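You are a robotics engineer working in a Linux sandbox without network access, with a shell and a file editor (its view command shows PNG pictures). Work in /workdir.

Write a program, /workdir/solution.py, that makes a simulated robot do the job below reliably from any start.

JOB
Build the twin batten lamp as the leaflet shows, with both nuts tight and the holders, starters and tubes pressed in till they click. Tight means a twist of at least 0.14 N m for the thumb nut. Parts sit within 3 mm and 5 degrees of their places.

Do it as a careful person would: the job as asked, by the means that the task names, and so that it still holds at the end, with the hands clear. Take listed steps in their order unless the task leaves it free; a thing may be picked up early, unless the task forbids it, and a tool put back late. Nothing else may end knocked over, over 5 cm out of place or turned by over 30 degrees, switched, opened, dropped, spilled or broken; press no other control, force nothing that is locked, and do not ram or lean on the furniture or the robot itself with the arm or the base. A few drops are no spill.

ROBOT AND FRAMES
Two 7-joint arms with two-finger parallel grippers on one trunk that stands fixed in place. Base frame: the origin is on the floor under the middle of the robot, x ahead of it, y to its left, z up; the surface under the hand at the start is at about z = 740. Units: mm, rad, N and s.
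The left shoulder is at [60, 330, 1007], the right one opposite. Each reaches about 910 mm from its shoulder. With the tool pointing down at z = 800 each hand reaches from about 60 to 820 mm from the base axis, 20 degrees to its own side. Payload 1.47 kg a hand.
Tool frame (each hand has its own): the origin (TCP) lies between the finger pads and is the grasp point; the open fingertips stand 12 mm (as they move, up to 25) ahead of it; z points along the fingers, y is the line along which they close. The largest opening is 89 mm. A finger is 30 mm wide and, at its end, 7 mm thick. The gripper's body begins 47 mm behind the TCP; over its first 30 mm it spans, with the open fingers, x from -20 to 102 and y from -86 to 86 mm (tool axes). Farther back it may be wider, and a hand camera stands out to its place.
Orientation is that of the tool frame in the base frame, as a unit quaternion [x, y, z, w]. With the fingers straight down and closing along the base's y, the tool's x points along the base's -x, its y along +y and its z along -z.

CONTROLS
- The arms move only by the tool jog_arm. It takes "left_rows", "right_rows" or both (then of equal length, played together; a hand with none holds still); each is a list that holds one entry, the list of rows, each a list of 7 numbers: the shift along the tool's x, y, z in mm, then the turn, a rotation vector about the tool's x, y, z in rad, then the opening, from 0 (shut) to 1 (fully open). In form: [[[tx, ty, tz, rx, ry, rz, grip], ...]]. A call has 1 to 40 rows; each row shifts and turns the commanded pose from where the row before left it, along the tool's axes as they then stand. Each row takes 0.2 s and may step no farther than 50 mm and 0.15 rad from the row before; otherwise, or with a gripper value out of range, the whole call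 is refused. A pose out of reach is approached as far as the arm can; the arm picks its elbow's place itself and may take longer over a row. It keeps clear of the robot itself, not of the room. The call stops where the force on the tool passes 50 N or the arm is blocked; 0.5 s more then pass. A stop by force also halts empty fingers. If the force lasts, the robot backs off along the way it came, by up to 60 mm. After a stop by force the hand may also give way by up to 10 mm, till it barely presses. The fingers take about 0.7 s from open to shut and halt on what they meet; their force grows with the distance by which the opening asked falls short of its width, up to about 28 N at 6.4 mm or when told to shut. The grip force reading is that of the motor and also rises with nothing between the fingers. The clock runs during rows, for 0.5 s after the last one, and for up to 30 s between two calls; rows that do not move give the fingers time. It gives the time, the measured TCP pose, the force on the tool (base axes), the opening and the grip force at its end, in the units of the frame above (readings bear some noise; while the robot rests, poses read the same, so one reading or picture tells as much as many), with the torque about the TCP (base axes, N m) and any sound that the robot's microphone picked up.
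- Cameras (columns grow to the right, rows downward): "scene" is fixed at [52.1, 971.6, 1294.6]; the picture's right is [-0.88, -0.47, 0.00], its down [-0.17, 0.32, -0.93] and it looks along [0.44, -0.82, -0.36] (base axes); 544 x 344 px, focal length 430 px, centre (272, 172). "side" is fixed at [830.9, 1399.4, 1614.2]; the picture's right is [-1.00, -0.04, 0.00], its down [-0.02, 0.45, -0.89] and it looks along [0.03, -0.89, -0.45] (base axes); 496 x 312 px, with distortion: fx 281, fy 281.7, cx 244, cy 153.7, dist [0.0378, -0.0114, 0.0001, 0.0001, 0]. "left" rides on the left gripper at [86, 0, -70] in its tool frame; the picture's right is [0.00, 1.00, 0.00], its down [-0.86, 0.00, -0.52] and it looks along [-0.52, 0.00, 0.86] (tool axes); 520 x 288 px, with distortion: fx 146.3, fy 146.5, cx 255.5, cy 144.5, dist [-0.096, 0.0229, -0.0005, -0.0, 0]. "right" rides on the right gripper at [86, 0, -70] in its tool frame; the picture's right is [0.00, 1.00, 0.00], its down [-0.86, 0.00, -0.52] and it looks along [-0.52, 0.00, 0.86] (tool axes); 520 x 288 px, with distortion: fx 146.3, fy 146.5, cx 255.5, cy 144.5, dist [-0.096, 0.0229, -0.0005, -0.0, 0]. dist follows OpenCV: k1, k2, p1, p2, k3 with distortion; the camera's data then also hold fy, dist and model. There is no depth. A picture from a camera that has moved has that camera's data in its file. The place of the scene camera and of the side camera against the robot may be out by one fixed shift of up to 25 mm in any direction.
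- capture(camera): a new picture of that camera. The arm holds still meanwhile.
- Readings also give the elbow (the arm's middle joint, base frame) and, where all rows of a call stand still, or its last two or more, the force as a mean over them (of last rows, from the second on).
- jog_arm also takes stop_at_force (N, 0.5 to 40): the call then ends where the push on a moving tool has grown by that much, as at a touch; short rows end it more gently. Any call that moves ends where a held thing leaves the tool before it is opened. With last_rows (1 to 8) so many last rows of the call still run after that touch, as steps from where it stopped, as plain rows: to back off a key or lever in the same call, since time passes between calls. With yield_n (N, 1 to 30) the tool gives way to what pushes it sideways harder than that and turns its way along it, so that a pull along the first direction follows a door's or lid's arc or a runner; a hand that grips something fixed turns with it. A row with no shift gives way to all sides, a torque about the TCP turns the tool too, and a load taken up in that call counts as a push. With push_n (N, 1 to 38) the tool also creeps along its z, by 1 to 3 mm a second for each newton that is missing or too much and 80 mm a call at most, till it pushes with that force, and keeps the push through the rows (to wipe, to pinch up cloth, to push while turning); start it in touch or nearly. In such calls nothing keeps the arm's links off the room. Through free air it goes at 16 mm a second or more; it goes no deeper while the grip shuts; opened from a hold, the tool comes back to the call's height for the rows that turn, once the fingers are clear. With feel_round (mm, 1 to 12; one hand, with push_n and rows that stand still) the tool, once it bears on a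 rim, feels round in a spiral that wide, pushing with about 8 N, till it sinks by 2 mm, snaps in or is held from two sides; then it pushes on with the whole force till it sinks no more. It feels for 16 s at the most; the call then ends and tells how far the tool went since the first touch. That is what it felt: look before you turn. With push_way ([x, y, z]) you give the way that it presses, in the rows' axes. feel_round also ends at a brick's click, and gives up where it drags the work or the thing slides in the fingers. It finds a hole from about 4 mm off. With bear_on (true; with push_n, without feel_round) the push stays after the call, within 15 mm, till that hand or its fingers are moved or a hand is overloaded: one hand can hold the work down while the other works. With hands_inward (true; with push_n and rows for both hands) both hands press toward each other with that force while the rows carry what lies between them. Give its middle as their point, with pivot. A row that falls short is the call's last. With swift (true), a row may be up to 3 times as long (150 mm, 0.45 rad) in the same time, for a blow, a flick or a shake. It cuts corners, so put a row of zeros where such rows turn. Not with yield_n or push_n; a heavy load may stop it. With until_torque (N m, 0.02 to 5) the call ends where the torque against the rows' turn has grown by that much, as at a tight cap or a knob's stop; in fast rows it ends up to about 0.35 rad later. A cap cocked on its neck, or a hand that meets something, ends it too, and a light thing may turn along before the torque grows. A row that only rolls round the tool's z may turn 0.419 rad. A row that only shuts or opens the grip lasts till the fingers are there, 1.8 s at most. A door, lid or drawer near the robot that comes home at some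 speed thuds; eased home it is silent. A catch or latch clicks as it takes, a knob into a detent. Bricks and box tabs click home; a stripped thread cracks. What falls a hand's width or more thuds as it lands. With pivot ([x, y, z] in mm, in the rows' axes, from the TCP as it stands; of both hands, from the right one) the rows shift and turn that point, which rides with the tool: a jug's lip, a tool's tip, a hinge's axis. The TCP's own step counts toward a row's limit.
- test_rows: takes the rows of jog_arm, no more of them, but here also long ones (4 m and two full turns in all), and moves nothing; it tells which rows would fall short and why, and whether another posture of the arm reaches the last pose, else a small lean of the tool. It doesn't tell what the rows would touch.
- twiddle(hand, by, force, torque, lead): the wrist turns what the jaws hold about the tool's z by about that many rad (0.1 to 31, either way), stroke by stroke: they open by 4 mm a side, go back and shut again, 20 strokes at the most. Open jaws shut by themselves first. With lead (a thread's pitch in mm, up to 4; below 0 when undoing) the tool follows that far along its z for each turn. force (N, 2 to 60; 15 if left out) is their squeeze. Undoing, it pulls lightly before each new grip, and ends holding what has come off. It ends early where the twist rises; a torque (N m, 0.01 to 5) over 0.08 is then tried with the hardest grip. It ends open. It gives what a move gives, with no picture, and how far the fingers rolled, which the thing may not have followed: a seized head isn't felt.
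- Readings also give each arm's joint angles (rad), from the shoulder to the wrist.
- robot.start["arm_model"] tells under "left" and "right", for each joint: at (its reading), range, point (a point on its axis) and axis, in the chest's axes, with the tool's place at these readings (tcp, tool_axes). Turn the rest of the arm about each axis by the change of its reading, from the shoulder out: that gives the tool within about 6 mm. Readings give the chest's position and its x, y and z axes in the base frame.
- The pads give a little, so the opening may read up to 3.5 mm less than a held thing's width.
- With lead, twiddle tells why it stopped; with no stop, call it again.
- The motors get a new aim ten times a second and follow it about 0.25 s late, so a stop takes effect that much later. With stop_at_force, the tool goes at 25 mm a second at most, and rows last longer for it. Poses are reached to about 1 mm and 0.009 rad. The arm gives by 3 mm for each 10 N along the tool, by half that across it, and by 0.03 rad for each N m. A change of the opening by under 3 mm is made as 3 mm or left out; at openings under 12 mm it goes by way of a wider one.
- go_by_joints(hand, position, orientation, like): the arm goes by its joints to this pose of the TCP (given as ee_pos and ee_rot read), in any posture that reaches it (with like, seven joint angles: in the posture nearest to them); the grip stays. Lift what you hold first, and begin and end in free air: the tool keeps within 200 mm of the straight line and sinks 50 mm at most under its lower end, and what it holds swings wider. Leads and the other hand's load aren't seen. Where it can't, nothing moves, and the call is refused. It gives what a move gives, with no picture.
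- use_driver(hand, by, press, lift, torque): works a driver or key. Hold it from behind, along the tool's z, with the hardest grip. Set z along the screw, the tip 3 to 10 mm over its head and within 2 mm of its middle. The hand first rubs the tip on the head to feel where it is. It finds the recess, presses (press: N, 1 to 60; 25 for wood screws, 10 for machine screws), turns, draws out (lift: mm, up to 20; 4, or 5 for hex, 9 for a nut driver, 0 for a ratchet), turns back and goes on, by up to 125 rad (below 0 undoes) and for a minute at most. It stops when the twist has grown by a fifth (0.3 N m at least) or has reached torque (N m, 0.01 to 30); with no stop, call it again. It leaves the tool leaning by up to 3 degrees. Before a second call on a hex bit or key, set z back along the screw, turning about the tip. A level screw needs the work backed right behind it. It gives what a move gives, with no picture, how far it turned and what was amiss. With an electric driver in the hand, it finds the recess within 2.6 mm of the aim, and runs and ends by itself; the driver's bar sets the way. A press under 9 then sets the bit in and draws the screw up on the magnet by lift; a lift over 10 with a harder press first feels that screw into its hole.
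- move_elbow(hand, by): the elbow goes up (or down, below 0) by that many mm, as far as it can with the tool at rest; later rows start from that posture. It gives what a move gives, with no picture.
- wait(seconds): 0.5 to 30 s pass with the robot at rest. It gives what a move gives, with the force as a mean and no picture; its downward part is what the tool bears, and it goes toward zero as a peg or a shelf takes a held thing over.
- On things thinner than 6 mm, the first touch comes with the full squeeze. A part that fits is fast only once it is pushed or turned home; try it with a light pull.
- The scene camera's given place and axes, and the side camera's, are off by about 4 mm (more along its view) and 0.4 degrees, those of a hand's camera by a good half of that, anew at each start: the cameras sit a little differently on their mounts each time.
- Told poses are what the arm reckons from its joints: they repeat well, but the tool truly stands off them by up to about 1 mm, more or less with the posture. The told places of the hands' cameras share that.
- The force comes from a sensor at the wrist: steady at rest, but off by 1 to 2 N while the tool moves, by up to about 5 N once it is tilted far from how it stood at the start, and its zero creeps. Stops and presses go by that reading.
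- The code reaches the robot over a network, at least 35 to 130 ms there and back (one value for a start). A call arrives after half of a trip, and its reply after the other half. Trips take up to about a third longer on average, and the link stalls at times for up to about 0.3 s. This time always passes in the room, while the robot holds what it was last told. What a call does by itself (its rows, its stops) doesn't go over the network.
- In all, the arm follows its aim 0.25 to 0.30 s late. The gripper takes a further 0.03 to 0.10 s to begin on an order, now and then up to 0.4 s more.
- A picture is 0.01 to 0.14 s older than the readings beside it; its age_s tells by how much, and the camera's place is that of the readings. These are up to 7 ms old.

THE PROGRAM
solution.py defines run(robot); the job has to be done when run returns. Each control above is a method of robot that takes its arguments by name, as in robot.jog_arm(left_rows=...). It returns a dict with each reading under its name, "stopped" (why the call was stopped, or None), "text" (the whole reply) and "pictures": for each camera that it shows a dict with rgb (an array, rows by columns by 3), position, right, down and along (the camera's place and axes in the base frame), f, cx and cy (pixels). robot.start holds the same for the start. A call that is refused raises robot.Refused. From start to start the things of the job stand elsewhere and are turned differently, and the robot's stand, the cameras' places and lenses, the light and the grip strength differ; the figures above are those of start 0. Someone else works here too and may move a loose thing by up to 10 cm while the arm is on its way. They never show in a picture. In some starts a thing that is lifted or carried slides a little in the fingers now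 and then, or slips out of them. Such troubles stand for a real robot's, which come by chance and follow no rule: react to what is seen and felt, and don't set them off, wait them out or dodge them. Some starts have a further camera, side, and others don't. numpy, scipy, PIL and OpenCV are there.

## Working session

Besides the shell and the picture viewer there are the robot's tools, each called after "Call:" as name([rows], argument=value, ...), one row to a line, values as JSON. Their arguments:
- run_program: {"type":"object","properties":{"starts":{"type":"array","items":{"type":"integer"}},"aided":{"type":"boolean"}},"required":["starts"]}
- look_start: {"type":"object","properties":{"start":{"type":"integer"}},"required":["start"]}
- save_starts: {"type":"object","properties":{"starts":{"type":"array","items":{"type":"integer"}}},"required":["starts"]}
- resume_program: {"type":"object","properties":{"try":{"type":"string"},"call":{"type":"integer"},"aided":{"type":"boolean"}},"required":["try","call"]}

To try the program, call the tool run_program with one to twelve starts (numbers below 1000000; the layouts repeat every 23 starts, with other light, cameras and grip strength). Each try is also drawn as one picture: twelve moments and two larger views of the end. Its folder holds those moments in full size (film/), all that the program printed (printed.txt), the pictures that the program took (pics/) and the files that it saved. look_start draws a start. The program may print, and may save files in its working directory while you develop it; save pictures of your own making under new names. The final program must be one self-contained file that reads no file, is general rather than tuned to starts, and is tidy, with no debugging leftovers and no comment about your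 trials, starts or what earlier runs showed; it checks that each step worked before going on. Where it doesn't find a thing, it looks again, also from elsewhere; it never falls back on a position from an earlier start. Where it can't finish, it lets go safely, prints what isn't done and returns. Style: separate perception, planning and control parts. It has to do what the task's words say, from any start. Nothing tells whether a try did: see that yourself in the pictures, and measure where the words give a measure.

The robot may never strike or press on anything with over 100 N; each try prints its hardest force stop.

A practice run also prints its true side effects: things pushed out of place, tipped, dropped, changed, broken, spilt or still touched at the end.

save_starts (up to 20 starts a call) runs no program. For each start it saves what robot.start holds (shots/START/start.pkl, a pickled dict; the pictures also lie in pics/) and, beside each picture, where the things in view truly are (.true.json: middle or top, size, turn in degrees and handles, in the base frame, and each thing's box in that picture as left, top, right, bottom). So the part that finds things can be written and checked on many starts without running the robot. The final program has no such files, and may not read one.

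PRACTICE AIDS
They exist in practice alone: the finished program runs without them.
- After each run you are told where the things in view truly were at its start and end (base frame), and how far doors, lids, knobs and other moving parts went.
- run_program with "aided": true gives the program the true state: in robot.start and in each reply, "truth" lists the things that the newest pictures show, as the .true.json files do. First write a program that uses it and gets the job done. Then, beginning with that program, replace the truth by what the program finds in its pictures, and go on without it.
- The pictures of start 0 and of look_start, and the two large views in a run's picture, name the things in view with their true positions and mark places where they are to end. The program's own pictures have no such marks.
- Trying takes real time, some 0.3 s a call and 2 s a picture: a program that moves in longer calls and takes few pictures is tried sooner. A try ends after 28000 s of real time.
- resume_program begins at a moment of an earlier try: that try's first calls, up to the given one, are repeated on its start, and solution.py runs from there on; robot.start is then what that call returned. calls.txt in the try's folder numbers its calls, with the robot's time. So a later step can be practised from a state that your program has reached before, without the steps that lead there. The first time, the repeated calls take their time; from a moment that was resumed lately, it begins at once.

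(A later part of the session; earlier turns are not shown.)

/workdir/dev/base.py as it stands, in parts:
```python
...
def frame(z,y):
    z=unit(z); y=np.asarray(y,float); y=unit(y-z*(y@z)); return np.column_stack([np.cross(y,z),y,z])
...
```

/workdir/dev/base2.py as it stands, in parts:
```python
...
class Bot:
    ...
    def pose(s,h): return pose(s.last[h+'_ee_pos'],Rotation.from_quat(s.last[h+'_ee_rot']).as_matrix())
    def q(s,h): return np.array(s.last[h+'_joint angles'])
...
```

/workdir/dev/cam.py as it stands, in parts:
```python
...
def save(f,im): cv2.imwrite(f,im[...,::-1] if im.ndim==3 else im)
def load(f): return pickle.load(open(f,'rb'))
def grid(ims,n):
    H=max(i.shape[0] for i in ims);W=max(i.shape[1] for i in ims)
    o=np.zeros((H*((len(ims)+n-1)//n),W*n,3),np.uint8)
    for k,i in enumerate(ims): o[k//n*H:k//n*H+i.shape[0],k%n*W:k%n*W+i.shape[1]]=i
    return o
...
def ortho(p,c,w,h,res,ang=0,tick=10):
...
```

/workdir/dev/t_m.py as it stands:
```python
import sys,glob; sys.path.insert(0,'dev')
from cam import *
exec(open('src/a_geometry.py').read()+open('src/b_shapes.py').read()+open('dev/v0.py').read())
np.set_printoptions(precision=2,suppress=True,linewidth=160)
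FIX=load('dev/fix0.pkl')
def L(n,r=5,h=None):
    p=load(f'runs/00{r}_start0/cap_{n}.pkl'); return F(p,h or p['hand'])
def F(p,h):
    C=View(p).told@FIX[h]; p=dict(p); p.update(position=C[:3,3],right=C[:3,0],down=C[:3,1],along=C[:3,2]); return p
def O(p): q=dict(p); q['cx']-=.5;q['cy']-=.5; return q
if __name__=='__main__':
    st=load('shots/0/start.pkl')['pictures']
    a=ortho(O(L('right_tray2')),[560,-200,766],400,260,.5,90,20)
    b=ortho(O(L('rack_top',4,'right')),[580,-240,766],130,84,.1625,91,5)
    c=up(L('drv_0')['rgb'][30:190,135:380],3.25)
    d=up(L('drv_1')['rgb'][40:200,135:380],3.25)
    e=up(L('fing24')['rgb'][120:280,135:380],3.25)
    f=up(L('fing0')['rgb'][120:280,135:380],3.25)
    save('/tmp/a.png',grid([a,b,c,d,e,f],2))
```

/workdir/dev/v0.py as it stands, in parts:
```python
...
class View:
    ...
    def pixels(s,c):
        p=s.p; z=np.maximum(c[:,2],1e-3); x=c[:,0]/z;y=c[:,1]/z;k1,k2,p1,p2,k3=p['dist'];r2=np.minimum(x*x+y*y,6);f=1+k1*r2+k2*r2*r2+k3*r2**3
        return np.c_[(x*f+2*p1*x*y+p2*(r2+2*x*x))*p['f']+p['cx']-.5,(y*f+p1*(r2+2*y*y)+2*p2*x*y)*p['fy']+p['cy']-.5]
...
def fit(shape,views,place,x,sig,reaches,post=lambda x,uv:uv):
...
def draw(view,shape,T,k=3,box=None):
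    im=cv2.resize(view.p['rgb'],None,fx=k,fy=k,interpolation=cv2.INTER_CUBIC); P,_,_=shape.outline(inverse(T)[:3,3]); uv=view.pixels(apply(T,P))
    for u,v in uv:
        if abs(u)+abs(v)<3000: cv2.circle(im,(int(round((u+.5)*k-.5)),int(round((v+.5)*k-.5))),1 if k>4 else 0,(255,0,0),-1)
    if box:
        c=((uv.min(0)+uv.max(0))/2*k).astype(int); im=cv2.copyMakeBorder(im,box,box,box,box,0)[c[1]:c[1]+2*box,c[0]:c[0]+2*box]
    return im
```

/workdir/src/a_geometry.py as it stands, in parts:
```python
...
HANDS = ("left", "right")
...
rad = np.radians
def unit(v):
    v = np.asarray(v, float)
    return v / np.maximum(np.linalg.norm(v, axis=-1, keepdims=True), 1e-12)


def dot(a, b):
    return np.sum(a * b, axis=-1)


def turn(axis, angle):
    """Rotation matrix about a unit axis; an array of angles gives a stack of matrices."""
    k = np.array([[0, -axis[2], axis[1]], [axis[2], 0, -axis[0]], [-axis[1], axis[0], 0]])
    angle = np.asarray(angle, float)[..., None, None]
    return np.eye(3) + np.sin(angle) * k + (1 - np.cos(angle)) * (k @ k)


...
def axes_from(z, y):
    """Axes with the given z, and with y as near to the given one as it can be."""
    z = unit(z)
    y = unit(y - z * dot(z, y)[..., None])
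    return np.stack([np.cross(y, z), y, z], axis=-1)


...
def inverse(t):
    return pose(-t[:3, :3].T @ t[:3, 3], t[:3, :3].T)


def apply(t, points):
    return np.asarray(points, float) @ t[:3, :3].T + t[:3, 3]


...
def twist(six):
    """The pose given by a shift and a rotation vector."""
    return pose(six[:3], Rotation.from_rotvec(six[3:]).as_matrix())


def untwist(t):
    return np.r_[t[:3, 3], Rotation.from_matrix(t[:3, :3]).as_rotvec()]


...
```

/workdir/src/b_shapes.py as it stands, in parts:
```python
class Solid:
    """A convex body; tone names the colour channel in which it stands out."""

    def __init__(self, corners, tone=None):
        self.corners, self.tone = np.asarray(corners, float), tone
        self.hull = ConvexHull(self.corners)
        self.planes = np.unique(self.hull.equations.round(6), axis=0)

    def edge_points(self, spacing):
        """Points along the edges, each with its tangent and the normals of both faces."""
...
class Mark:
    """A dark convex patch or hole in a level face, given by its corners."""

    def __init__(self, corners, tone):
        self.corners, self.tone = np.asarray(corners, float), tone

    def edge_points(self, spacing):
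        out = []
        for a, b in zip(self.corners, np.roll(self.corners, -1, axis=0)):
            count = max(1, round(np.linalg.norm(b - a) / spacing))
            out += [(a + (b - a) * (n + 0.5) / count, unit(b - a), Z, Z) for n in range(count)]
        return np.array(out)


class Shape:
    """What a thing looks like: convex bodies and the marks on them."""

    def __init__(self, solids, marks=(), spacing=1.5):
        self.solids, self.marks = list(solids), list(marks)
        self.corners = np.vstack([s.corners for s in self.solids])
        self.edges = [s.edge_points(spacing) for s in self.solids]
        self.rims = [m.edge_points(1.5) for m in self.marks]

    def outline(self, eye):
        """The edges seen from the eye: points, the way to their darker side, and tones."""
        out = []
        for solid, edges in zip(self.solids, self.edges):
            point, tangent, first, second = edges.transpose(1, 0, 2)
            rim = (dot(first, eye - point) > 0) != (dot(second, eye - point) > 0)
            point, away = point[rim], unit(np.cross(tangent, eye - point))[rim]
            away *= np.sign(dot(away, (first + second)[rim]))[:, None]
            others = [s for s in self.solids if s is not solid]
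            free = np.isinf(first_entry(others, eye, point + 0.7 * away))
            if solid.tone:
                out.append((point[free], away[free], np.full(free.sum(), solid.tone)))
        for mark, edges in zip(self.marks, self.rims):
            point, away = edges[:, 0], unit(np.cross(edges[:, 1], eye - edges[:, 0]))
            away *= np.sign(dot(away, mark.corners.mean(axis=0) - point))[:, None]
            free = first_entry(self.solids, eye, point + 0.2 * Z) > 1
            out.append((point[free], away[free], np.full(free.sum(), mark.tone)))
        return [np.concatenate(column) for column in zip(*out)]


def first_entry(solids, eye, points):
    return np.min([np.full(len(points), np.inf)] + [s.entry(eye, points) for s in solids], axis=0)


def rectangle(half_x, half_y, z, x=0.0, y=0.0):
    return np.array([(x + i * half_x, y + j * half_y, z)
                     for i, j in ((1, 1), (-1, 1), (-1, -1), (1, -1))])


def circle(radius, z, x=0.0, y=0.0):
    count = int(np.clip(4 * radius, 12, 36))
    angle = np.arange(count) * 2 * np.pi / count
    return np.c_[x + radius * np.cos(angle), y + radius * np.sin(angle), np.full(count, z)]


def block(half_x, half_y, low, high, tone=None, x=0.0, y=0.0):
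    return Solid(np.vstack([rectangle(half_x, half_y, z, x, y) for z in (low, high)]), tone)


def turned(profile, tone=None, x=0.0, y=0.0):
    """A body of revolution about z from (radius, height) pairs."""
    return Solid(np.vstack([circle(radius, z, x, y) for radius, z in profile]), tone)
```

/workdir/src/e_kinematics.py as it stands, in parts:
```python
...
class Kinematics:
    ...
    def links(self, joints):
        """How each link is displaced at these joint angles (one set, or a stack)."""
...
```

View /tmp/a.png

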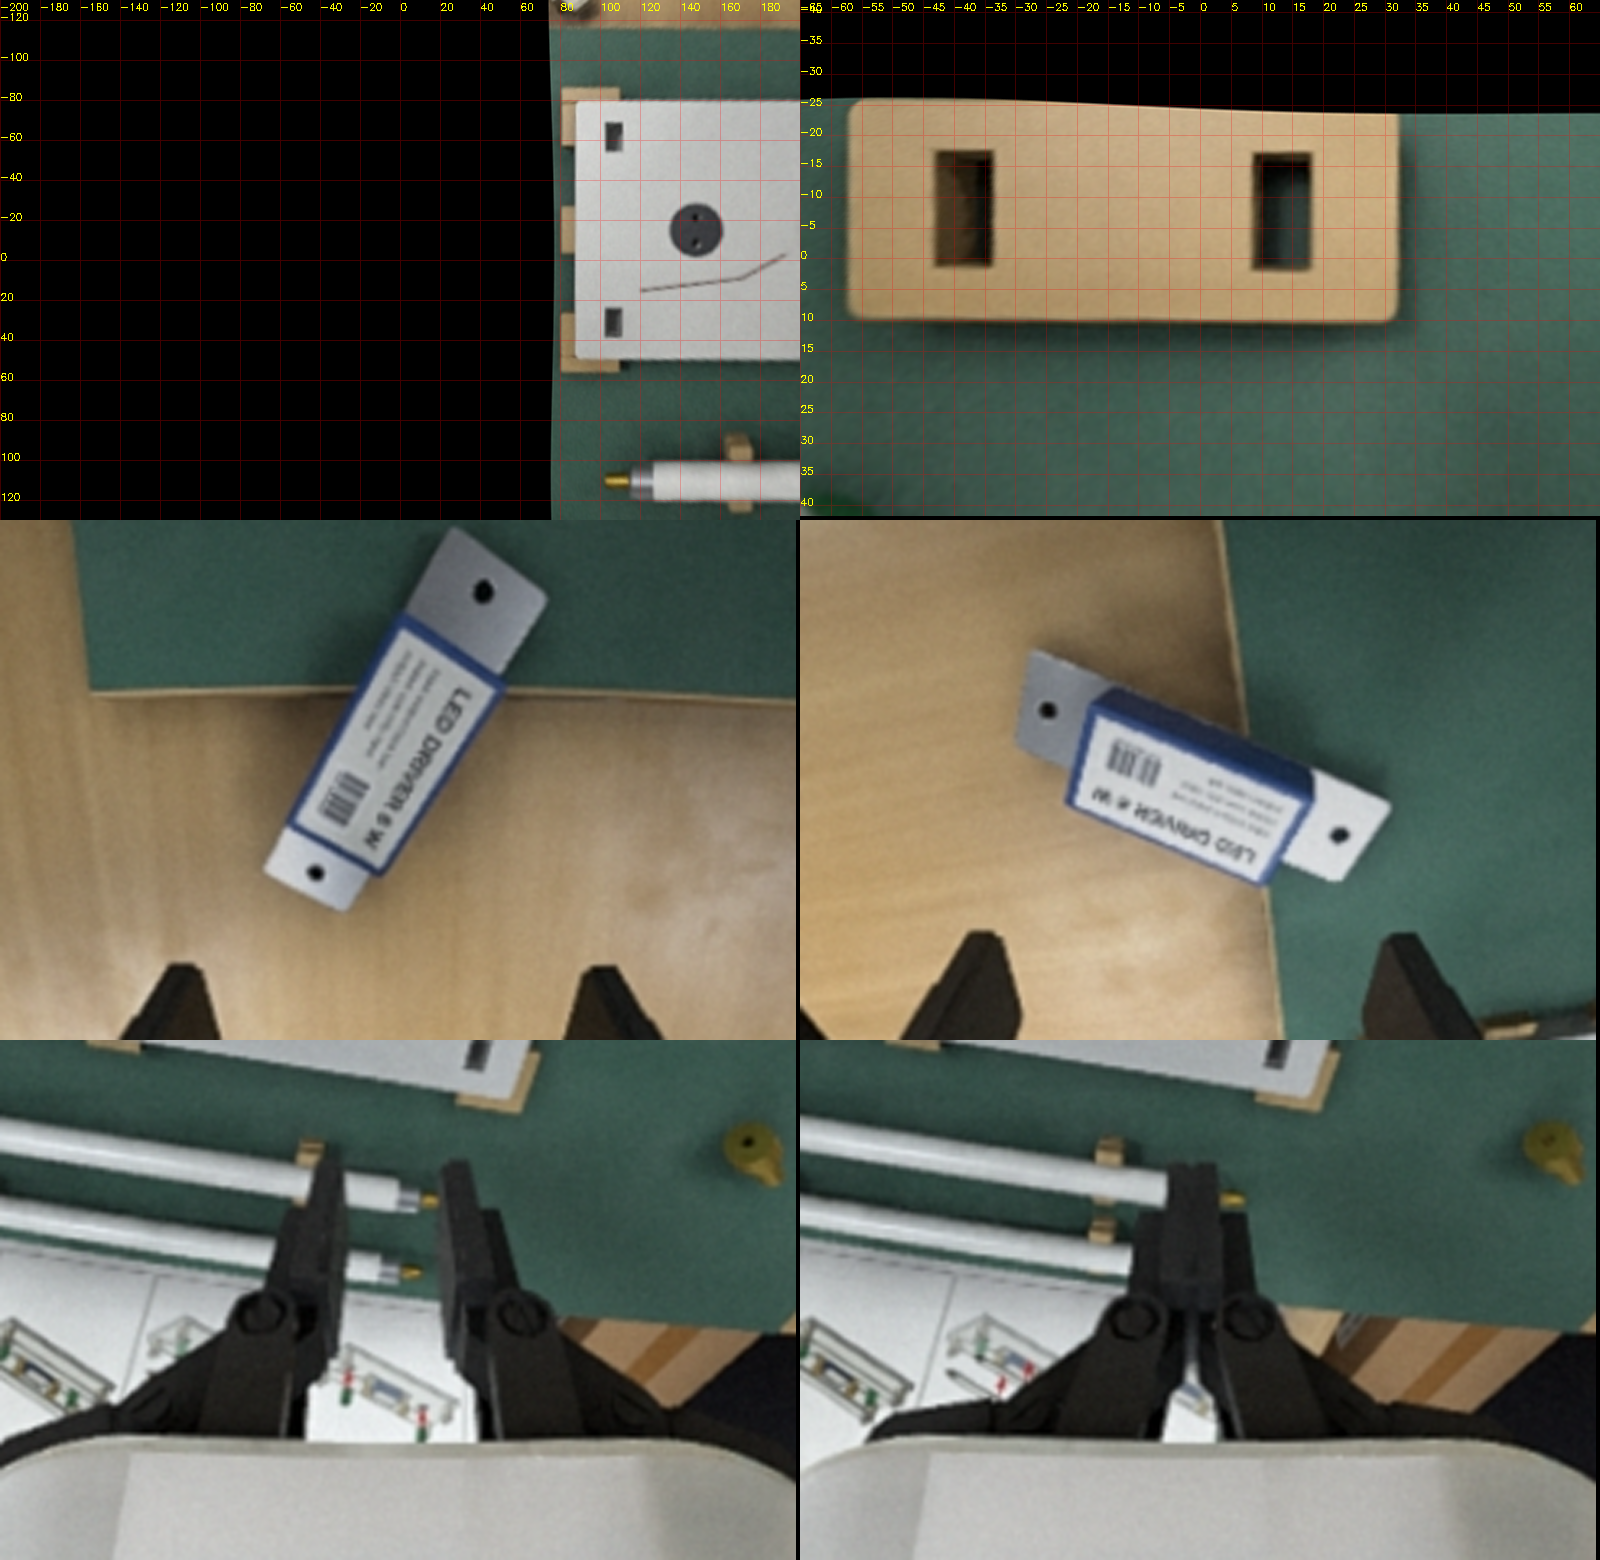

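```bash
cd /workdir; cat > dev/t_m2.py <<'E'
exec(open('dev/t_m.py').read().split("if __name__")[0])
from scipy.optimize import least_squares
def holder(tl=9,top=38,gap=3.8,tw=7,tt=4):
    pr=[Solid([(s*x,y,z) for y in(-7,7) for x,z in((gap,23),(gap,top-4),(gap+2.6,top),(12,top),(12,23))],'pale') for s in(1,-1)]
    return Shape([block(12,7,0,23.5,'pale'),Solid(np.vstack([rectangle(tw,tt,0),rectangle(tw,tt,-tl+2),rectangle(tw-1.4,tt-1.4,-tl)]),'pale')]+pr)
def starter(L=34,r=10.5,px=6.35,pl=8,pr=1.5):
    return Shape([turned([(r,0),(r,L-1),(r-1,L)],'green')]+[turned([(pr,0),(pr,-pl+2),(.6,-pl)],'pale',s*px) for s in(1,-1)])
def nut(hl=24,r=6,R=11,L=38): return Shape([turned([(r,0),(r,hl)],'brass'),turned([(R,hl),(R,L)],'brass')])
def driver(bl=36,hy=52,hr=3,t=2,top=26): return Shape([block(18,64,0,t,'pale'),block(18,bl,0,top,'blue')],[Mark(circle(hr,t,0,s*hy),'pale') for s in(1,-1)])
def dims(make,d0,V,T0,reaches=[8,6,4,3,2,2]):
    d=np.array(d0,float); sh=make(*d)
    x,r,w,E=fit(sh,V,lambda x,i:inverse(V[i].cam)@T0@twist(x),np.zeros(6),[10,10,10,.3,.3,.3],reaches); T=T0@twist(x)
    for it in range(3):
        sh=make(*d); Ts=[]
        for v in V:
            y,r,w,E=fit(sh,[v],lambda x,i:inverse(v.cam)@T@twist(x),np.zeros(6),[1,1,1,.003,.003,.003],[3,2]); k=w>.3; Ts.append([e[k] for e in E[0]])
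        def res(p):
            s=make(*p[:len(d)]); o=[]; q=p[len(d):]
            for i,(v,e) in enumerate(zip(V,Ts)):
                M=twist(np.r_[q[6+3*i:9+3*i],0,0,0])@inverse(v.cam)@T@twist(q[:6])
                P=np.vstack([a[:,0] for a in s.edges+s.rims]); j=np.argmin(np.linalg.norm(e[0][:,None]-P,axis=2),1)
                o.append(dot(v.pixels(apply(M,P[j]))-e[1],e[2])+.15)
            return np.r_[np.concatenate(o),q[6:]*2,q[3:6]*3,(p[:len(d)]-d0)*.3]
        p=np.r_[d,np.zeros(6+3*len(V))]; r=res(p); J=np.array([(res(p+u*1e-3)-r)/1e-3 for u in np.eye(len(p))]).T; J[np.abs(J)>np.r_[[6]*len(d),[300]*(len(p)-len(d))]]=0
        p-=np.linalg.lstsq(J,r,rcond=None)[0]; d=p[:len(d)]; T=T@twist(p[len(d):len(d)+6])
    print(make.__name__,d,T[:3,3],T[:3,2],T[:3,0],'rms',np.sqrt(np.mean(r**2)))
    return [draw(v,make(*d),inverse(v.cam)@T,5 if make!=driver else 3,200) for v in V[:4]]
def lying(c,head,mid,el=0):
    z=turn(Z,rad(head))@turn(Y,-rad(el))@X; return pose(np.array(c)-z*mid,axes_from(z,Z))
ims=dims(holder,[9,38,3.8,7,4],[View(L(f'h0_{k}',4,'right')) for k in('top',0,1,2)],lying([404,-128,747],220,14.5))
ims+=dims(starter,[34,10.5,6.35,8,1.5],[View(L(k,4,'right')) for k in('s1_top','s1_0','s1_1','rack_top')],lying([681,-223,764.5],-46,13))
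ims+=dims(nut,[24,6,11,38],[View(L(k)) for k in('n1_0','n1_1','n1_2','n0_1')],lying([617,371,763],236,19,12))
ims+=dims(driver,[36,52,3,2,26],[View(L(k)) for k in('drv_0','drv_1','drv_2')],pose([416,386,764],turn(Z,rad(149-90))@turn(X,-rad(9)))@pose([0,0,-13]))
save('/tmp/a.png',grid(ims,4))
st=load('shots/0/start.pkl')['pictures']
save('/tmp/b.png',ortho(O(F(st['right'],'right')),[545,-140,765],520,440,.5,90,20))
E
python3 dev/t_m2.py
```

```text
holder [ 9.   38.06  4.11  7.    4.59] [ 415.29 -117.5   745.55] [-0.76 -0.65  0.01] [ 0.65 -0.76  0.  ] rms 0.5563461351825815
starter [33.77 10.38  6.32  7.79  1.17] [ 672.   -213.69  765.38] [ 0.69 -0.72 -0.02] [0.71 0.68 0.19] rms 0.2836477484507473
nut [24.48  5.72 10.72 37.32] [629.87 384.38 761.3 ] [-0.52 -0.84  0.16] [ 0.85 -0.53 -0.  ] rms 0.20641813769884623
driver [35.41 52.    3.    0.23 22.57] [417.22 385.46 752.53] [-0.17  0.    0.99] [0.51 0.86 0.08] rms 0.3142248392248689
```

View /tmp/a.png

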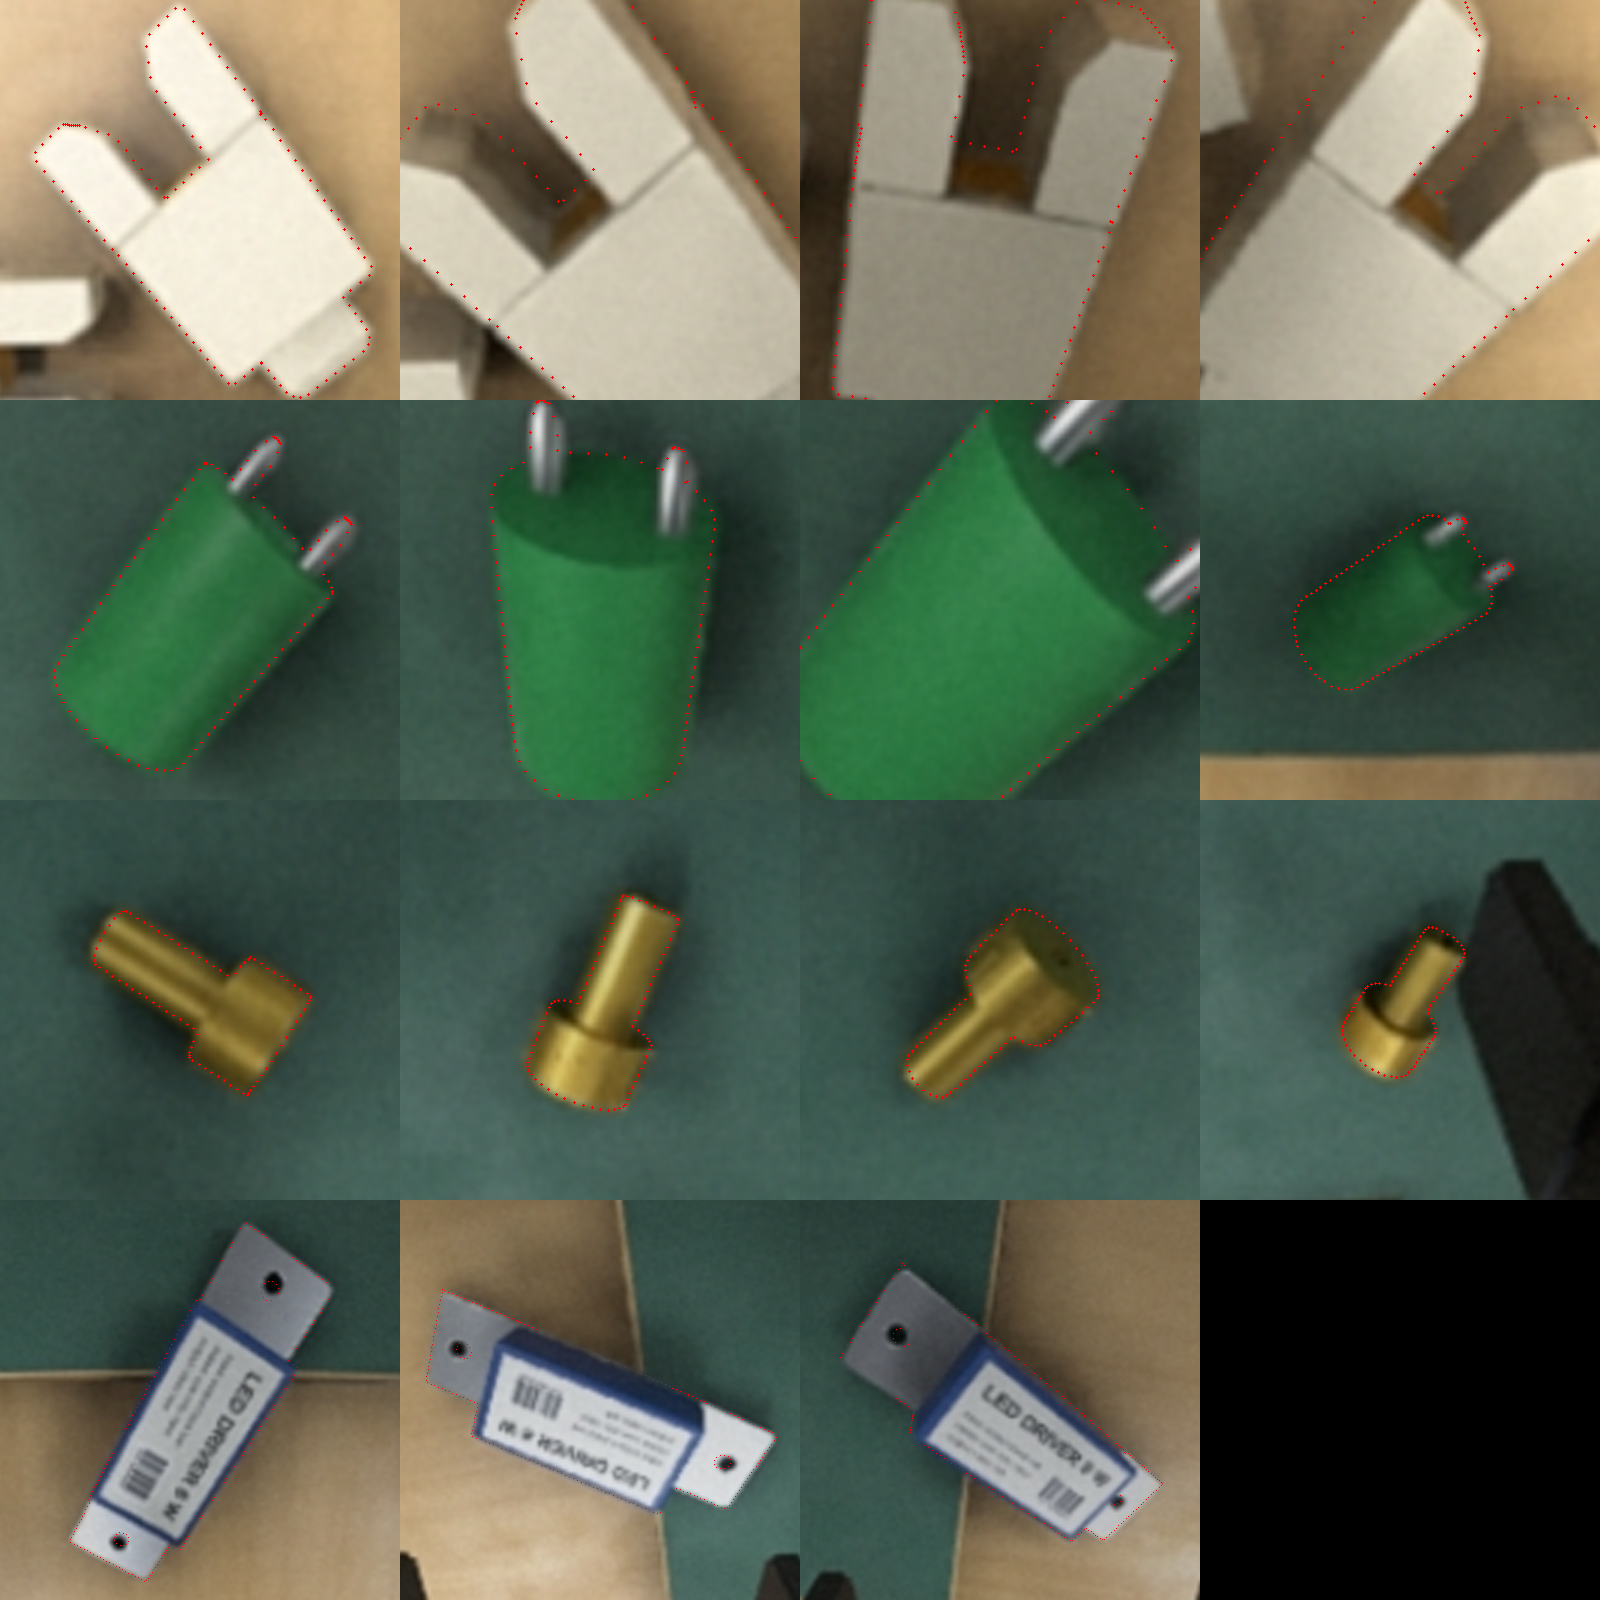

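View /tmp/b.png

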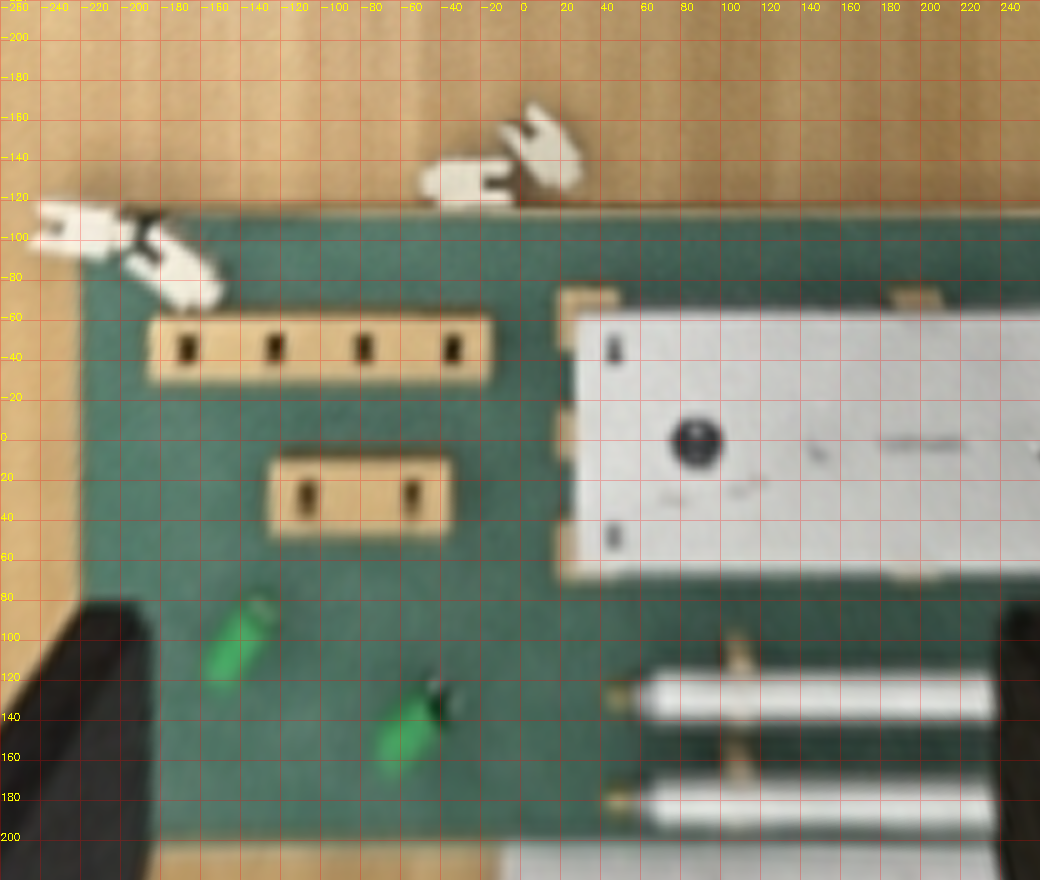

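```bash
cd /workdir; python3 - <<'E'
s=open('src/b_shapes.py').read()
a=s.index('class Shape:'); b=s.index('def first_entry')
s=s[:a]+'''class Shape:
    """What a thing looks like: convex bodies and the marks on them.

    A faceted thing shows the outline of its lit faces, since its sides sink into the shade.
    """

    def __init__(self, solids, marks=(), spacing=1.5, faceted=False):
        self.solids, self.marks, self.faceted = list(solids), list(marks), faceted
        self.corners = np.vstack([s.corners for s in self.solids])
        self.edges = [s.edge_points(spacing) for s in self.solids]
        self.rims = [m.edge_points(1.5) for m in self.marks]

    def outline(self, eye, light):
        """The edges seen from the eye: points, the way to their darker side, and tones."""
        out = []
        for solid, edges in zip(self.solids, self.edges):
            point, tangent, normals = edges[:, 0], edges[:, 1], edges[:, 2:]
            shows = dot(normals, (eye - point)[:, None]) > 0
            if self.faceted and solid.tone == "pale":
                shows &= normals @ light > 0.45
            rim = shows[:, 0] != shows[:, 1]
            beyond = normals[rim, shows[rim, 0].astype(int)]
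            shown = normals[rim, shows[rim, 1].astype(int)]
            point, away = point[rim], unit(np.cross(tangent, eye - point))[rim]
            away *= np.sign(dot(away, beyond - shown * dot(beyond, shown)[:, None]))[:, None]
            others = [s for s in self.solids if s is not solid]
            free = np.isinf(first_entry(others, eye, point + 0.7 * away))
            out.append((point[free], away[free], np.full(free.sum(), solid.tone)))
        for mark, edges in zip(self.marks, self.rims):
            point, away = edges[:, 0], unit(np.cross(edges[:, 1], eye - edges[:, 0]))
            inward = np.sign(dot(away, mark.corners.mean(axis=0) - point))
            away *= (inward if mark.dark else -inward)[:, None]
            free = first_entry(self.solids, eye, point + 0.2 * Z) > 1
            out.append((point[free], away[free], np.full(free.sum(), mark.tone)))
        return [np.concatenate(column) for column in zip(*out)]


'''+s[b:]
s=s.replace('''    """A dark convex patch or hole in a level face, given by its corners."""

    def __init__(self, corners, tone):
        self.corners, self.tone = np.asarray(corners, float), tone
''','''    """A convex patch or hole in a level face, darker or lighter than that face."""

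    def __init__(self, corners, dark=True, tone="pale"):
        self.corners, self.dark, self.tone = np.asarray(corners, float), dark, tone
''').replace('tone=None','tone="pale"')
open('src/b_shapes.py','w').write(s)
E
cat > src/c_kit.py <<'E'

# ======================================================================================
# The kit and the hand. A part's frame has its z along the way in which it is fitted.
# The tray's frame lies in the middle of its top, with y along it and x toward the tubes.
# ======================================================================================

SLOT_X, SLOT_Y, SOCKET_Y, STUD_Y = 46.0, 153.0, 112.0, 52.0
STUD_TOP, FLANGE_TOP = 12.0, 2.5
BOARD_TOP, TABLE_TOP = -14.0, -28.0


def holder_shape():
    tenon = Solid(np.vstack([rectangle(7, 4, 0), rectangle(7, 4, -7), rectangle(5.6, 2.6, -9)]))
    side = ((3.8, 23), (3.8, 34), (6.4, 38), (12, 38), (12, 23))
    prongs = [Solid([(s * x, y, z) for y in (-7, 7) for x, z in side]) for s in (1, -1)]
    return Shape([block(12, 7, 0, 23.5), tenon] + prongs, faceted=True)


def starter_shape():
    pins = [turned([(1.4, 0), (1.4, -6), (0.6, -8)], x=s * 6.35) for s in (1, -1)]
    return Shape([turned([(10.5, 0), (10.5, 33), (9.5, 34)], "green")] + pins)


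def nut_shape():
    return Shape([turned([(5.8, 0), (5.8, 25)], "brass"), turned([(10.8, 25), (10.8, 37.6)], "brass")])


def driver_shape():
    holes = [Mark(circle(3.1, FLANGE_TOP, y=s * STUD_Y)) for s in (1, -1)]
    label = Mark(rectangle(15, 33, 26), dark=False)
    case = Solid(np.vstack([rectangle(17.7, 35.7, z) for z in (2, 24.5)] + [rectangle(16.5, 34.5, 26)]), "blue")
    return Shape([block(18, 64, 0, FLANGE_TOP), case], holes + [label], spacing=2.5, faceted=True)


def tube_shape():
    pieces = [turned([(8, -133), (8, 133)])]
    for s in (1, -1):
        pieces += [turned([(7.5, s * 133), (7.5, s * 145)]), turned([(3, s * 145), (3, s * 157)], "brass")]
    return Shape([Solid(p.corners[:, [0, 2, 1]], p.tone) for p in pieces], spacing=3)


def tray_shape():
    slots = [Mark(rectangle(7.4, 4.4, 0, i * SLOT_X, j * SLOT_Y)) for i in (1, -1) for j in (1, -1)]
    sockets = [Mark(circle(13.5, 0, y=j * SOCKET_Y)) for j in (1, -1)]
    return Shape([block(64, 172, BOARD_TOP, 0)], slots + sockets, spacing=5, faceted=True)


def tip_ahead(opening):
    """How far the fingertips stand ahead of the TCP; the fingers swing on 55 mm links."""
    return np.sqrt(55.0 ** 2 - ((opening - 18) / 2) ** 2) - 30.0


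def hand_solids(opening):
    """The parts of the hand that its own camera sees, with a little to spare."""
    half, tip = opening / 2, tip_ahead(opening)
    out = [block(24, 60, -120, -40)]
    for s in (1, -1):
        out += [block(17, 4.5, tip - 42, tip + 1.5, y=s * (half + 3.2)),
                block(11, 5, tip - 45, tip - 4, y=s * (half + 10)),
                Solid(np.vstack([rectangle(18, 9, tip - 37, y=s * (half + 11)),
                                 rectangle(18, 17, tip - 60, y=s * (half + 19)),
                                 rectangle(18, 20, -90, y=s * 30)]))]
    return out

E
cat > src/d1_vision.py <<'E'

# ======================================================================================
# Perception: pictures, and fitting known shapes to their edges
# ======================================================================================

EDGE_BLOOM = 0.15   # px by which blur pushes an edge toward its darker side


class Camera:
    """A hand camera: its place on the tool and corrections to its lens data."""

    def __init__(self, picture, tool):
        told = pose(picture["position"], axes_from(picture["along"], np.array(picture["down"])))
        self.mount = inverse(tool) @ told
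        self.focal = np.array([picture["f"], picture.get("fy", picture["f"])])
        self.centre = np.array([picture["cx"], picture["cy"]]) - 0.5
        self.distortion = np.array(picture.get("dist", np.zeros(5)), float)

    def pixels(self, points):
        """Picture places of points that are given in the camera's frame."""
        x, y = (points[:, :2] / np.maximum(points[:, 2:], 1.0)).T
        k1, k2, p1, p2, k3 = self.distortion
        r2 = np.minimum(x * x + y * y, 6.0)
        gain = 1 + r2 * (k1 + r2 * (k2 + r2 * k3)) + np.clip(2 * (p1 * y + p2 * x), -0.05, 0.05)
        return np.c_[x * gain + p2 * r2, y * gain + p1 * r2] * self.focal + self.centre


class View:
    """One picture of a hand camera, with the tool's pose at that moment."""

    def __init__(self, rgb, camera, tool, opening):
        self.rgb, self.camera, self.tool, self.opening = np.float32(rgb), camera, tool, opening
        self.hand = hand_solids(opening)
        r, g, b = self.rgb.transpose(2, 0, 1)
        self.tones = {"pale": np.minimum(r, b), "green": g - (r + b) / 2,
                      "brass": (r + g) / 2 - b, "blue": b - (r + g) / 2}

    @property
    def eye(self):
        return self.tool @ self.camera.mount

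    def pixels(self, points):
        return self.camera.pixels(apply(inverse(self.eye), points))

    def shows(self, points, covers=()):
        """Which points are in the picture, and hidden by neither the hand nor the covers."""
        pixels = self.pixels(points)
        seen = ((pixels > 2) & (pixels < np.array(self.rgb.shape[1::-1]) - 3)).all(axis=1)
        for solids, place in [(self.hand, self.tool), *covers]:
            back = inverse(place)
            seen[seen] = first_entry(solids, apply(back, self.eye[:3, 3]), apply(back, points[seen])) > 1
        return seen


def sample(image, pixels):
    pixels = np.float32(pixels)
    return cv2.remap(image, pixels[..., 0], pixels[..., 1], cv2.INTER_CUBIC,
                     borderMode=cv2.BORDER_REPLICATE)


def find_edges(view, shape, place, reach, covers, light):
    """Matches the shape's outline with picture edges up to reach px away.

    Gives the model points, their matches, the outline's normals and the matches' weights.
    """
    points, away, tones = shape.outline(apply(inverse(place), view.eye[:3, 3]), light @ place[:3, :3])
    seen = np.all([view.shows(apply(place, points + d * away), covers) for d in (-1, 1)], axis=0)
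    points, away, tones = points[seen], away[seen], tones[seen]
    pixels = view.pixels(apply(place, points))
    sight = unit(points - apply(inverse(place), view.eye[:3, 3]))
    along = view.pixels(apply(place, points + 0.1 * np.cross(away, sight))) - pixels
    normals = unit(np.c_[along[:, 1], -along[:, 0]])
    normals *= np.sign(dot(normals, view.pixels(apply(place, points + 0.1 * away)) - pixels))[:, None]
    steps = np.arange(-reach - 1, reach + 1.01, 0.25)
    profiles = np.zeros((len(points), len(steps)))
    for tone in set(tones):
        line = pixels[tones == tone, None] + normals[tones == tone, None] * steps[:, None]
        profiles[tones == tone] = sample(view.tones[tone], line)
    slope = -4 * ndimage.gaussian_filter1d(profiles, 2.4, axis=1, order=1, mode="nearest")
    inner = slope[:, 1:-1]
    peaks = inner * ((inner >= slope[:, 2:]) & (inner > slope[:, :-2]))
    rows, best = np.arange(len(points)), np.argmax(peaks * np.exp(-0.5 * (steps[1:-1] / reach) ** 2), axis=1)
    before, at, after = (slope[rows, best + k] for k in range(3))
    offset = steps[best + 1] + 0.125 * np.clip((before - after) / (before - 2 * at + after - 1e-9), -2, 2)
    offset -= EDGE_BLOOM * (tones == "pale")
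    return points, pixels + normals * offset[:, None], normals, np.clip((peaks[rows, best] - 2) / 8, 0, 1)


def solve(misfit, weights, x, spread, reach):
    """One robust Gauss-Newton step; x is drawn toward zero according to its spread."""
    residual = misfit(x)
    slopes = np.array([(misfit(x + 1e-4 * e) - residual) / 1e-4 for e in np.eye(len(x))]).T
    prior, step = np.diag(1 / np.square(spread)), np.zeros(len(x))
    for scale in (0.8, 0.6, 0.45, 0.35, 0.3):
        w = weights / (1 + ((residual + slopes @ step) / (scale * reach)) ** 2) ** 2
        step = -np.linalg.solve(slopes.T @ (w[:, None] * slopes) + prior, slopes.T @ (w * residual) + prior @ x)
    return x + step


def fit(shape, views, guess, spread, reaches=(6, 4, 3, 2, 2), covers=(), light=Z, pivot=(0, 0, 0)):
    """Refines a pose; spread tells how far it may be out, along and about its own axes.

    Gives the pose and the share of its outline that the pictures bear out.
    """
    about, x = pose(pivot), np.zeros(6)

    def place(x):
        return guess @ about @ twist(x) @ inverse(about)

    def misfit(x):
        at = place(x)
        return np.concatenate([dot(view.pixels(apply(at, points)) - found, normals)
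                               for view, (points, found, normals, _) in zip(views, matches)])

    for reach in reaches:
        matches = [find_edges(view, shape, place(x), reach, covers, light) for view in views]
        weights = np.concatenate([match[3] for match in matches])
        x = solve(misfit, weights, x, spread, reach)
    return place(x), np.sum(weights * np.exp(-(misfit(x) / 0.9) ** 2)) / max(len(weights), 20)


def calibrate(camera, views, tray):
    """Sets a camera's mount and lens from several views of the tray; gives the tray's pose."""
    mount, focal, centre = camera.mount, camera.focal, camera.centre
    spread = [20, 20, 20, 1e-5, 1e-5, 0.2] + [2, 2, 2, 0.004, 0.004, 0.004] + [0.002, 0.4, 0.4]
    x = np.zeros(len(spread))

    def place(x):
        camera.mount = mount @ twist(x[6:12])
        camera.focal, camera.centre = focal * (1 + x[12]), centre + x[13:]
        return tray @ twist(x[:6])

    def misfit(x):
        at = place(x)
        return np.concatenate([dot(view.pixels(apply(at, points)) - found, normals)
                               for view, (points, found, normals, _) in zip(views, matches)])

    for reach in (6, 4, 2, 2):
        matches = [find_edges(view, TRAY, place(x), reach, (), Z) for view in views]
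        x = solve(misfit, np.concatenate([match[3] for match in matches]), x, spread, reach)
    return place(x)

E
cat > dev/dv.py <<'E'
import pickle
TRAY=tray_shape();HOLDER=holder_shape();STARTER=starter_shape();NUT=nut_shape();DRIVER=driver_shape();TUBE=tube_shape()
def tp(r,h): return pose(r[h+'_ee_pos'],Rotation.from_quat(r[h+'_ee_rot']).as_matrix())
def mkview(p,cams): h=p['hand']; return View(p['rgb'],cams[h],tp(p['read'],h),p['read'][h+'_opening'])
def cams0():
    s=pickle.load(open('/workdir/shots/0/start.pkl','rb')); c={h:Camera(s['pictures'][h],tp(s,h)) for h in HANDS}
    import os
    if os.path.exists('/workdir/dev/cams0.pkl'):
        for h,d in pickle.load(open('/workdir/dev/cams0.pkl','rb')).items(): c[h].__dict__.update(d)
    return c
def lying(c,head,mid,el=0):
    z=turn(Z,rad(head))@turn(Y,-rad(el))@X; return pose(np.array(c)-z*mid,axes_from(z,Z))
def draw(view,things,k=3,box=None,at=None):
    im=cv2.resize(view.rgb.astype(np.uint8),None,fx=k,fy=k,interpolation=cv2.INTER_CUBIC); c=None
    for shape,T,*l in things:
        P,_,_=shape.outline(apply(inverse(T),view.eye[:3,3]),(l[0] if l else Z)@T[:3,:3]); P=apply(T,P); uv=view.pixels(P)
        if c is None and len(uv): c=(uv.min(0)+uv.max(0))/2
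        for u,v in uv[view.shows(P)]: cv2.circle(im,(int(round((u+.5)*k-.5)),int(round((v+.5)*k-.5))),1 if k>3 else 0,(255,0,0),-1)
    if at is not None: c=np.array(at)
    if box:
        c=(np.clip(c,0,[519,287])*k).astype(int); im=cv2.copyMakeBorder(im,box,box,box,box,0)[c[1]:c[1]+2*box,c[0]:c[0]+2*box]
    return im
E
cat > dev/pre.py <<'E'
import sys,glob,time; sys.path.insert(0,'/workdir/dev')
from cam import load,save,grid,up
exec(''.join(open('/workdir/'+f).read() for f in 'src/a_geometry.py src/b_shapes.py src/c_kit.py src/d1_vision.py src/e_kinematics.py dev/dv.py'.split()))
np.set_printoptions(precision=3,suppress=True,linewidth=160)
E
cat > dev/x.sh <<'E'
cd /workdir; cat src/a_geometry.py src/b_shapes.py src/c_kit.py src/d1_vision.py src/e_kinematics.py dev/dv.py dev/base2.py "$@" > solution.py
E
python3 - <<'E'
exec(open('/workdir/dev/pre.py').read())
C=cams0(); L=lambda n:mkview(load(f'runs/005_start0/cap_{n}.pkl'),C)
for h,n in(('left',8),('right',6)):
    V=[L(f'{h}_tray{i}') for i in range(n)]; t=time.time()
    T=calibrate(C[h],V,pose([545,60,768])); print(h,untwist(T),C[h].mount[:3,3],C[h].focal,C[h].centre,time.time()-t)
    for v in V: A,s=fit(TRAY,[v],T,[3,3,3,1e-5,1e-5,.02]); print('  ',untwist(inverse(T)@A),s)
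pickle.dump({h:C[h].__dict__ for h in HANDS},open('dev/cams0.pkl','wb'))
V=[L(f'drv_{i}') for i in range(3)];t=time.time()
T,s=fit(DRIVER,V,pose([416,386,764],turn(Z,rad(149-90))@turn(X,-rad(9)))@pose([0,0,-13]),[9,9,9,.3,.3,.3]);print(untwist(T),s,time.time()-t,apply(T,DRIVER.corners)[:,2].min())
save('/tmp/a.png',grid([draw(v,[(DRIVER,T)],5,290) for v in V],3))
E
```

```text
left [545.66   60.944 767.79    0.     -0.     -0.001] [ 85.214   0.336 -73.102] [146.176 146.376] [255.08  143.843] 0.1329355239868164
   [ 0.063  0.118 -0.047  0.    -0.    -0.   ] 0.9711374671184323
   [ 0.117  0.712 -0.273  0.    -0.     0.   ] 0.9619529165909794
   [-0.107  0.064  0.173  0.    -0.    -0.001] 0.9793719876196679
   [-0.005  0.568 -0.195  0.    -0.    -0.001] 0.9585449818433229
   [ 0.043 -0.155 -0.117  0.    -0.     0.001] 0.9581976032411188
   [-0.198 -0.468  0.949 -0.    -0.     0.   ] 0.9735726751621211
   [ 0.278 -0.354  0.843  0.     0.     0.002] 0.9772422480104282
   [-0.086 -0.18   0.017 -0.    -0.    -0.001] 0.984523769997792
right [545.244  59.674 767.61   -0.     -0.      0.   ] [ 87.061  -1.969 -70.774] [146.199 146.399] [255.223 143.953] 0.1027975082397461
   [ 0.031 -0.178 -0.12  -0.    -0.    -0.   ] 0.9553713949306737
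   [ 0.105 -0.132 -0.121  0.     0.    -0.001] 0.9701410862039476
   [-0.01   0.138 -0.03   0.     0.    -0.001] 0.9748836958835103
   [-0.135 -0.285  0.241  0.    -0.     0.   ] 0.959419222995583
   [ 0.02   0.055  0.035  0.    -0.     0.   ] 0.9659176282944604
   [-0.011 -0.014 -0.231  0.     0.     0.   ] 0.9800653929765785
[416.922 387.452 750.49   -0.115  -0.169   1.027] 0.6822395160050826 0.048798561096191406 737.7863869129641
```

View /tmp/a.png

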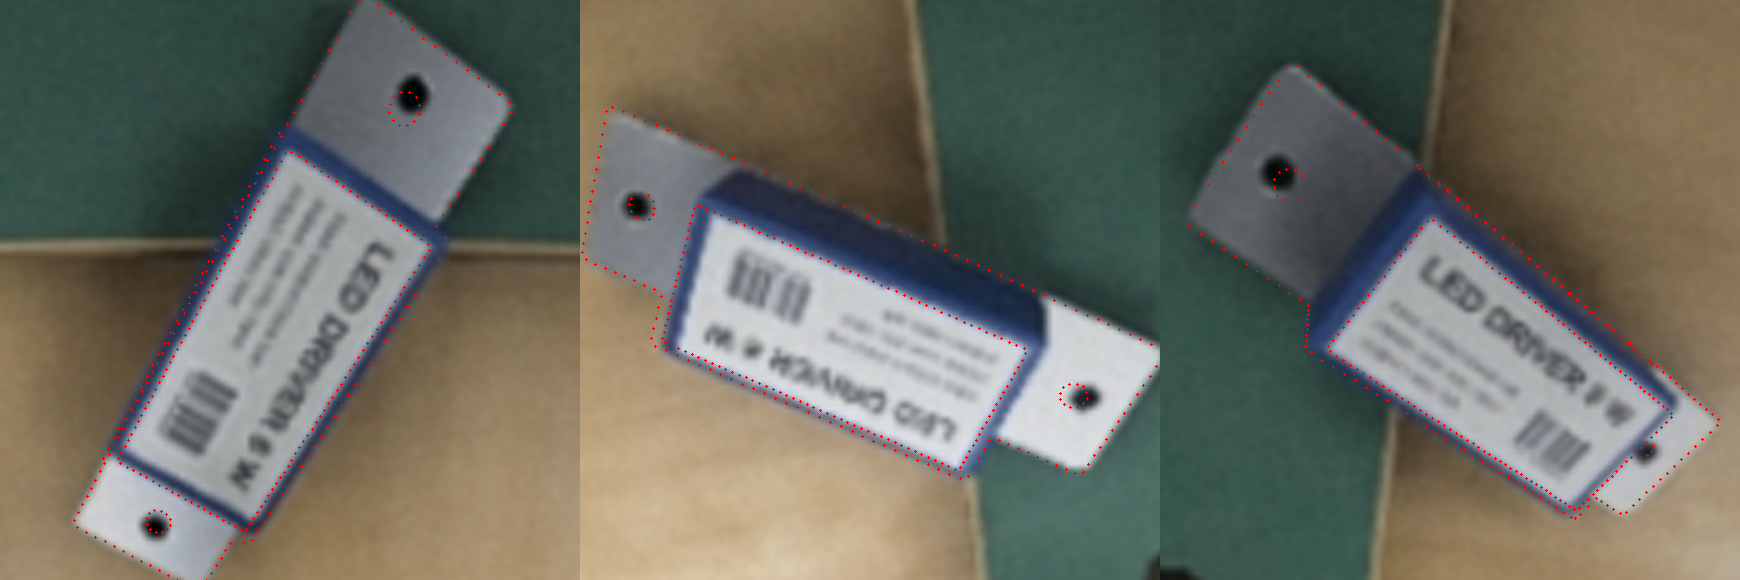

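```bash
cd /workdir; python3 - <<'E'
exec(open('/workdir/dev/pre.py').read())
from scipy.optimize import minimize
C=cams0(); L=lambda n:mkview(load(f'runs/005_start0/cap_{n}.pkl'),C)
def mk(d):
    hy,hr,ft,top,lx,ly,bx,by=d
    holes = [Mark(circle(hr, ft, y=s * hy)) for s in (1, -1)]
    label = Mark(rectangle(lx, ly, top), dark=False)
    case = Solid(np.vstack([rectangle(bx, by, z) for z in (2, top-1)] + [rectangle(bx-1,by-1, top)]), "blue")
    return Shape([block(18, 64, 0, ft), case], holes + [label], spacing=2.5, faceted=True)
V=[L(f'drv_{i}') for i in range(3)]
T=twist(np.array([416.922,387.452,750.49,-0.115,-0.169,1.027]))
d=np.array([53,3.1,2.5,25,15,33,17.7,35.7])
def sc(d): return fit(mk(d),V,T,[9,9,9,.3,.3,.3],(4,2,2))
for it,st in enumerate((.8,.5,.3,.2)):
    for i in (0,1,3,4,5,6,7):
        c=[(sc(d+np.eye(8)[i]*k*st)[1],k) for k in(-2,-1,0,1,2)]; d[i]+=max(c)[1]*st
    T,s=sc(d); print(d,s,apply(T,mk(d).corners)[:,2].min(),T[:3,3])
ims=[draw(v,[(mk(d),T)],5,290) for v in V]
for i in (4,5,7):
    v=L(f'left_tray{i}'); A,s=fit(TRAY,[v],pose([545.6,61,767.8]),[3,3,3,1e-5,1e-5,.02])
    st=Shape([turned([(2.5,0),(2.5,12)],y=53)],spacing=1)
    ims.append(draw(v,[(st,A)],12,200))
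save('/tmp/a.png',grid(ims,3)[:1000])
E
```

```text
[53.8  3.1  2.5 26.6 15.  31.4 17.7 34.9] 0.839383656862448 739.0183827271094 [417.83  386.878 750.047]
[54.3  3.1  2.5 26.6 15.  30.9 17.7 34.4] 0.8555024302018659 739.5519095011787 [417.861 386.871 750.224]
[54.   3.1  2.5 26.9 15.  30.9 17.7 34.4] 0.8569052388629956 739.4297256240686 [417.899 386.852 750.054]
[54.2  3.3  2.5 26.7 15.  31.1 17.7 34.4] 0.859550962334025 739.2880650014404 [417.872 386.874 750.08 ]
```

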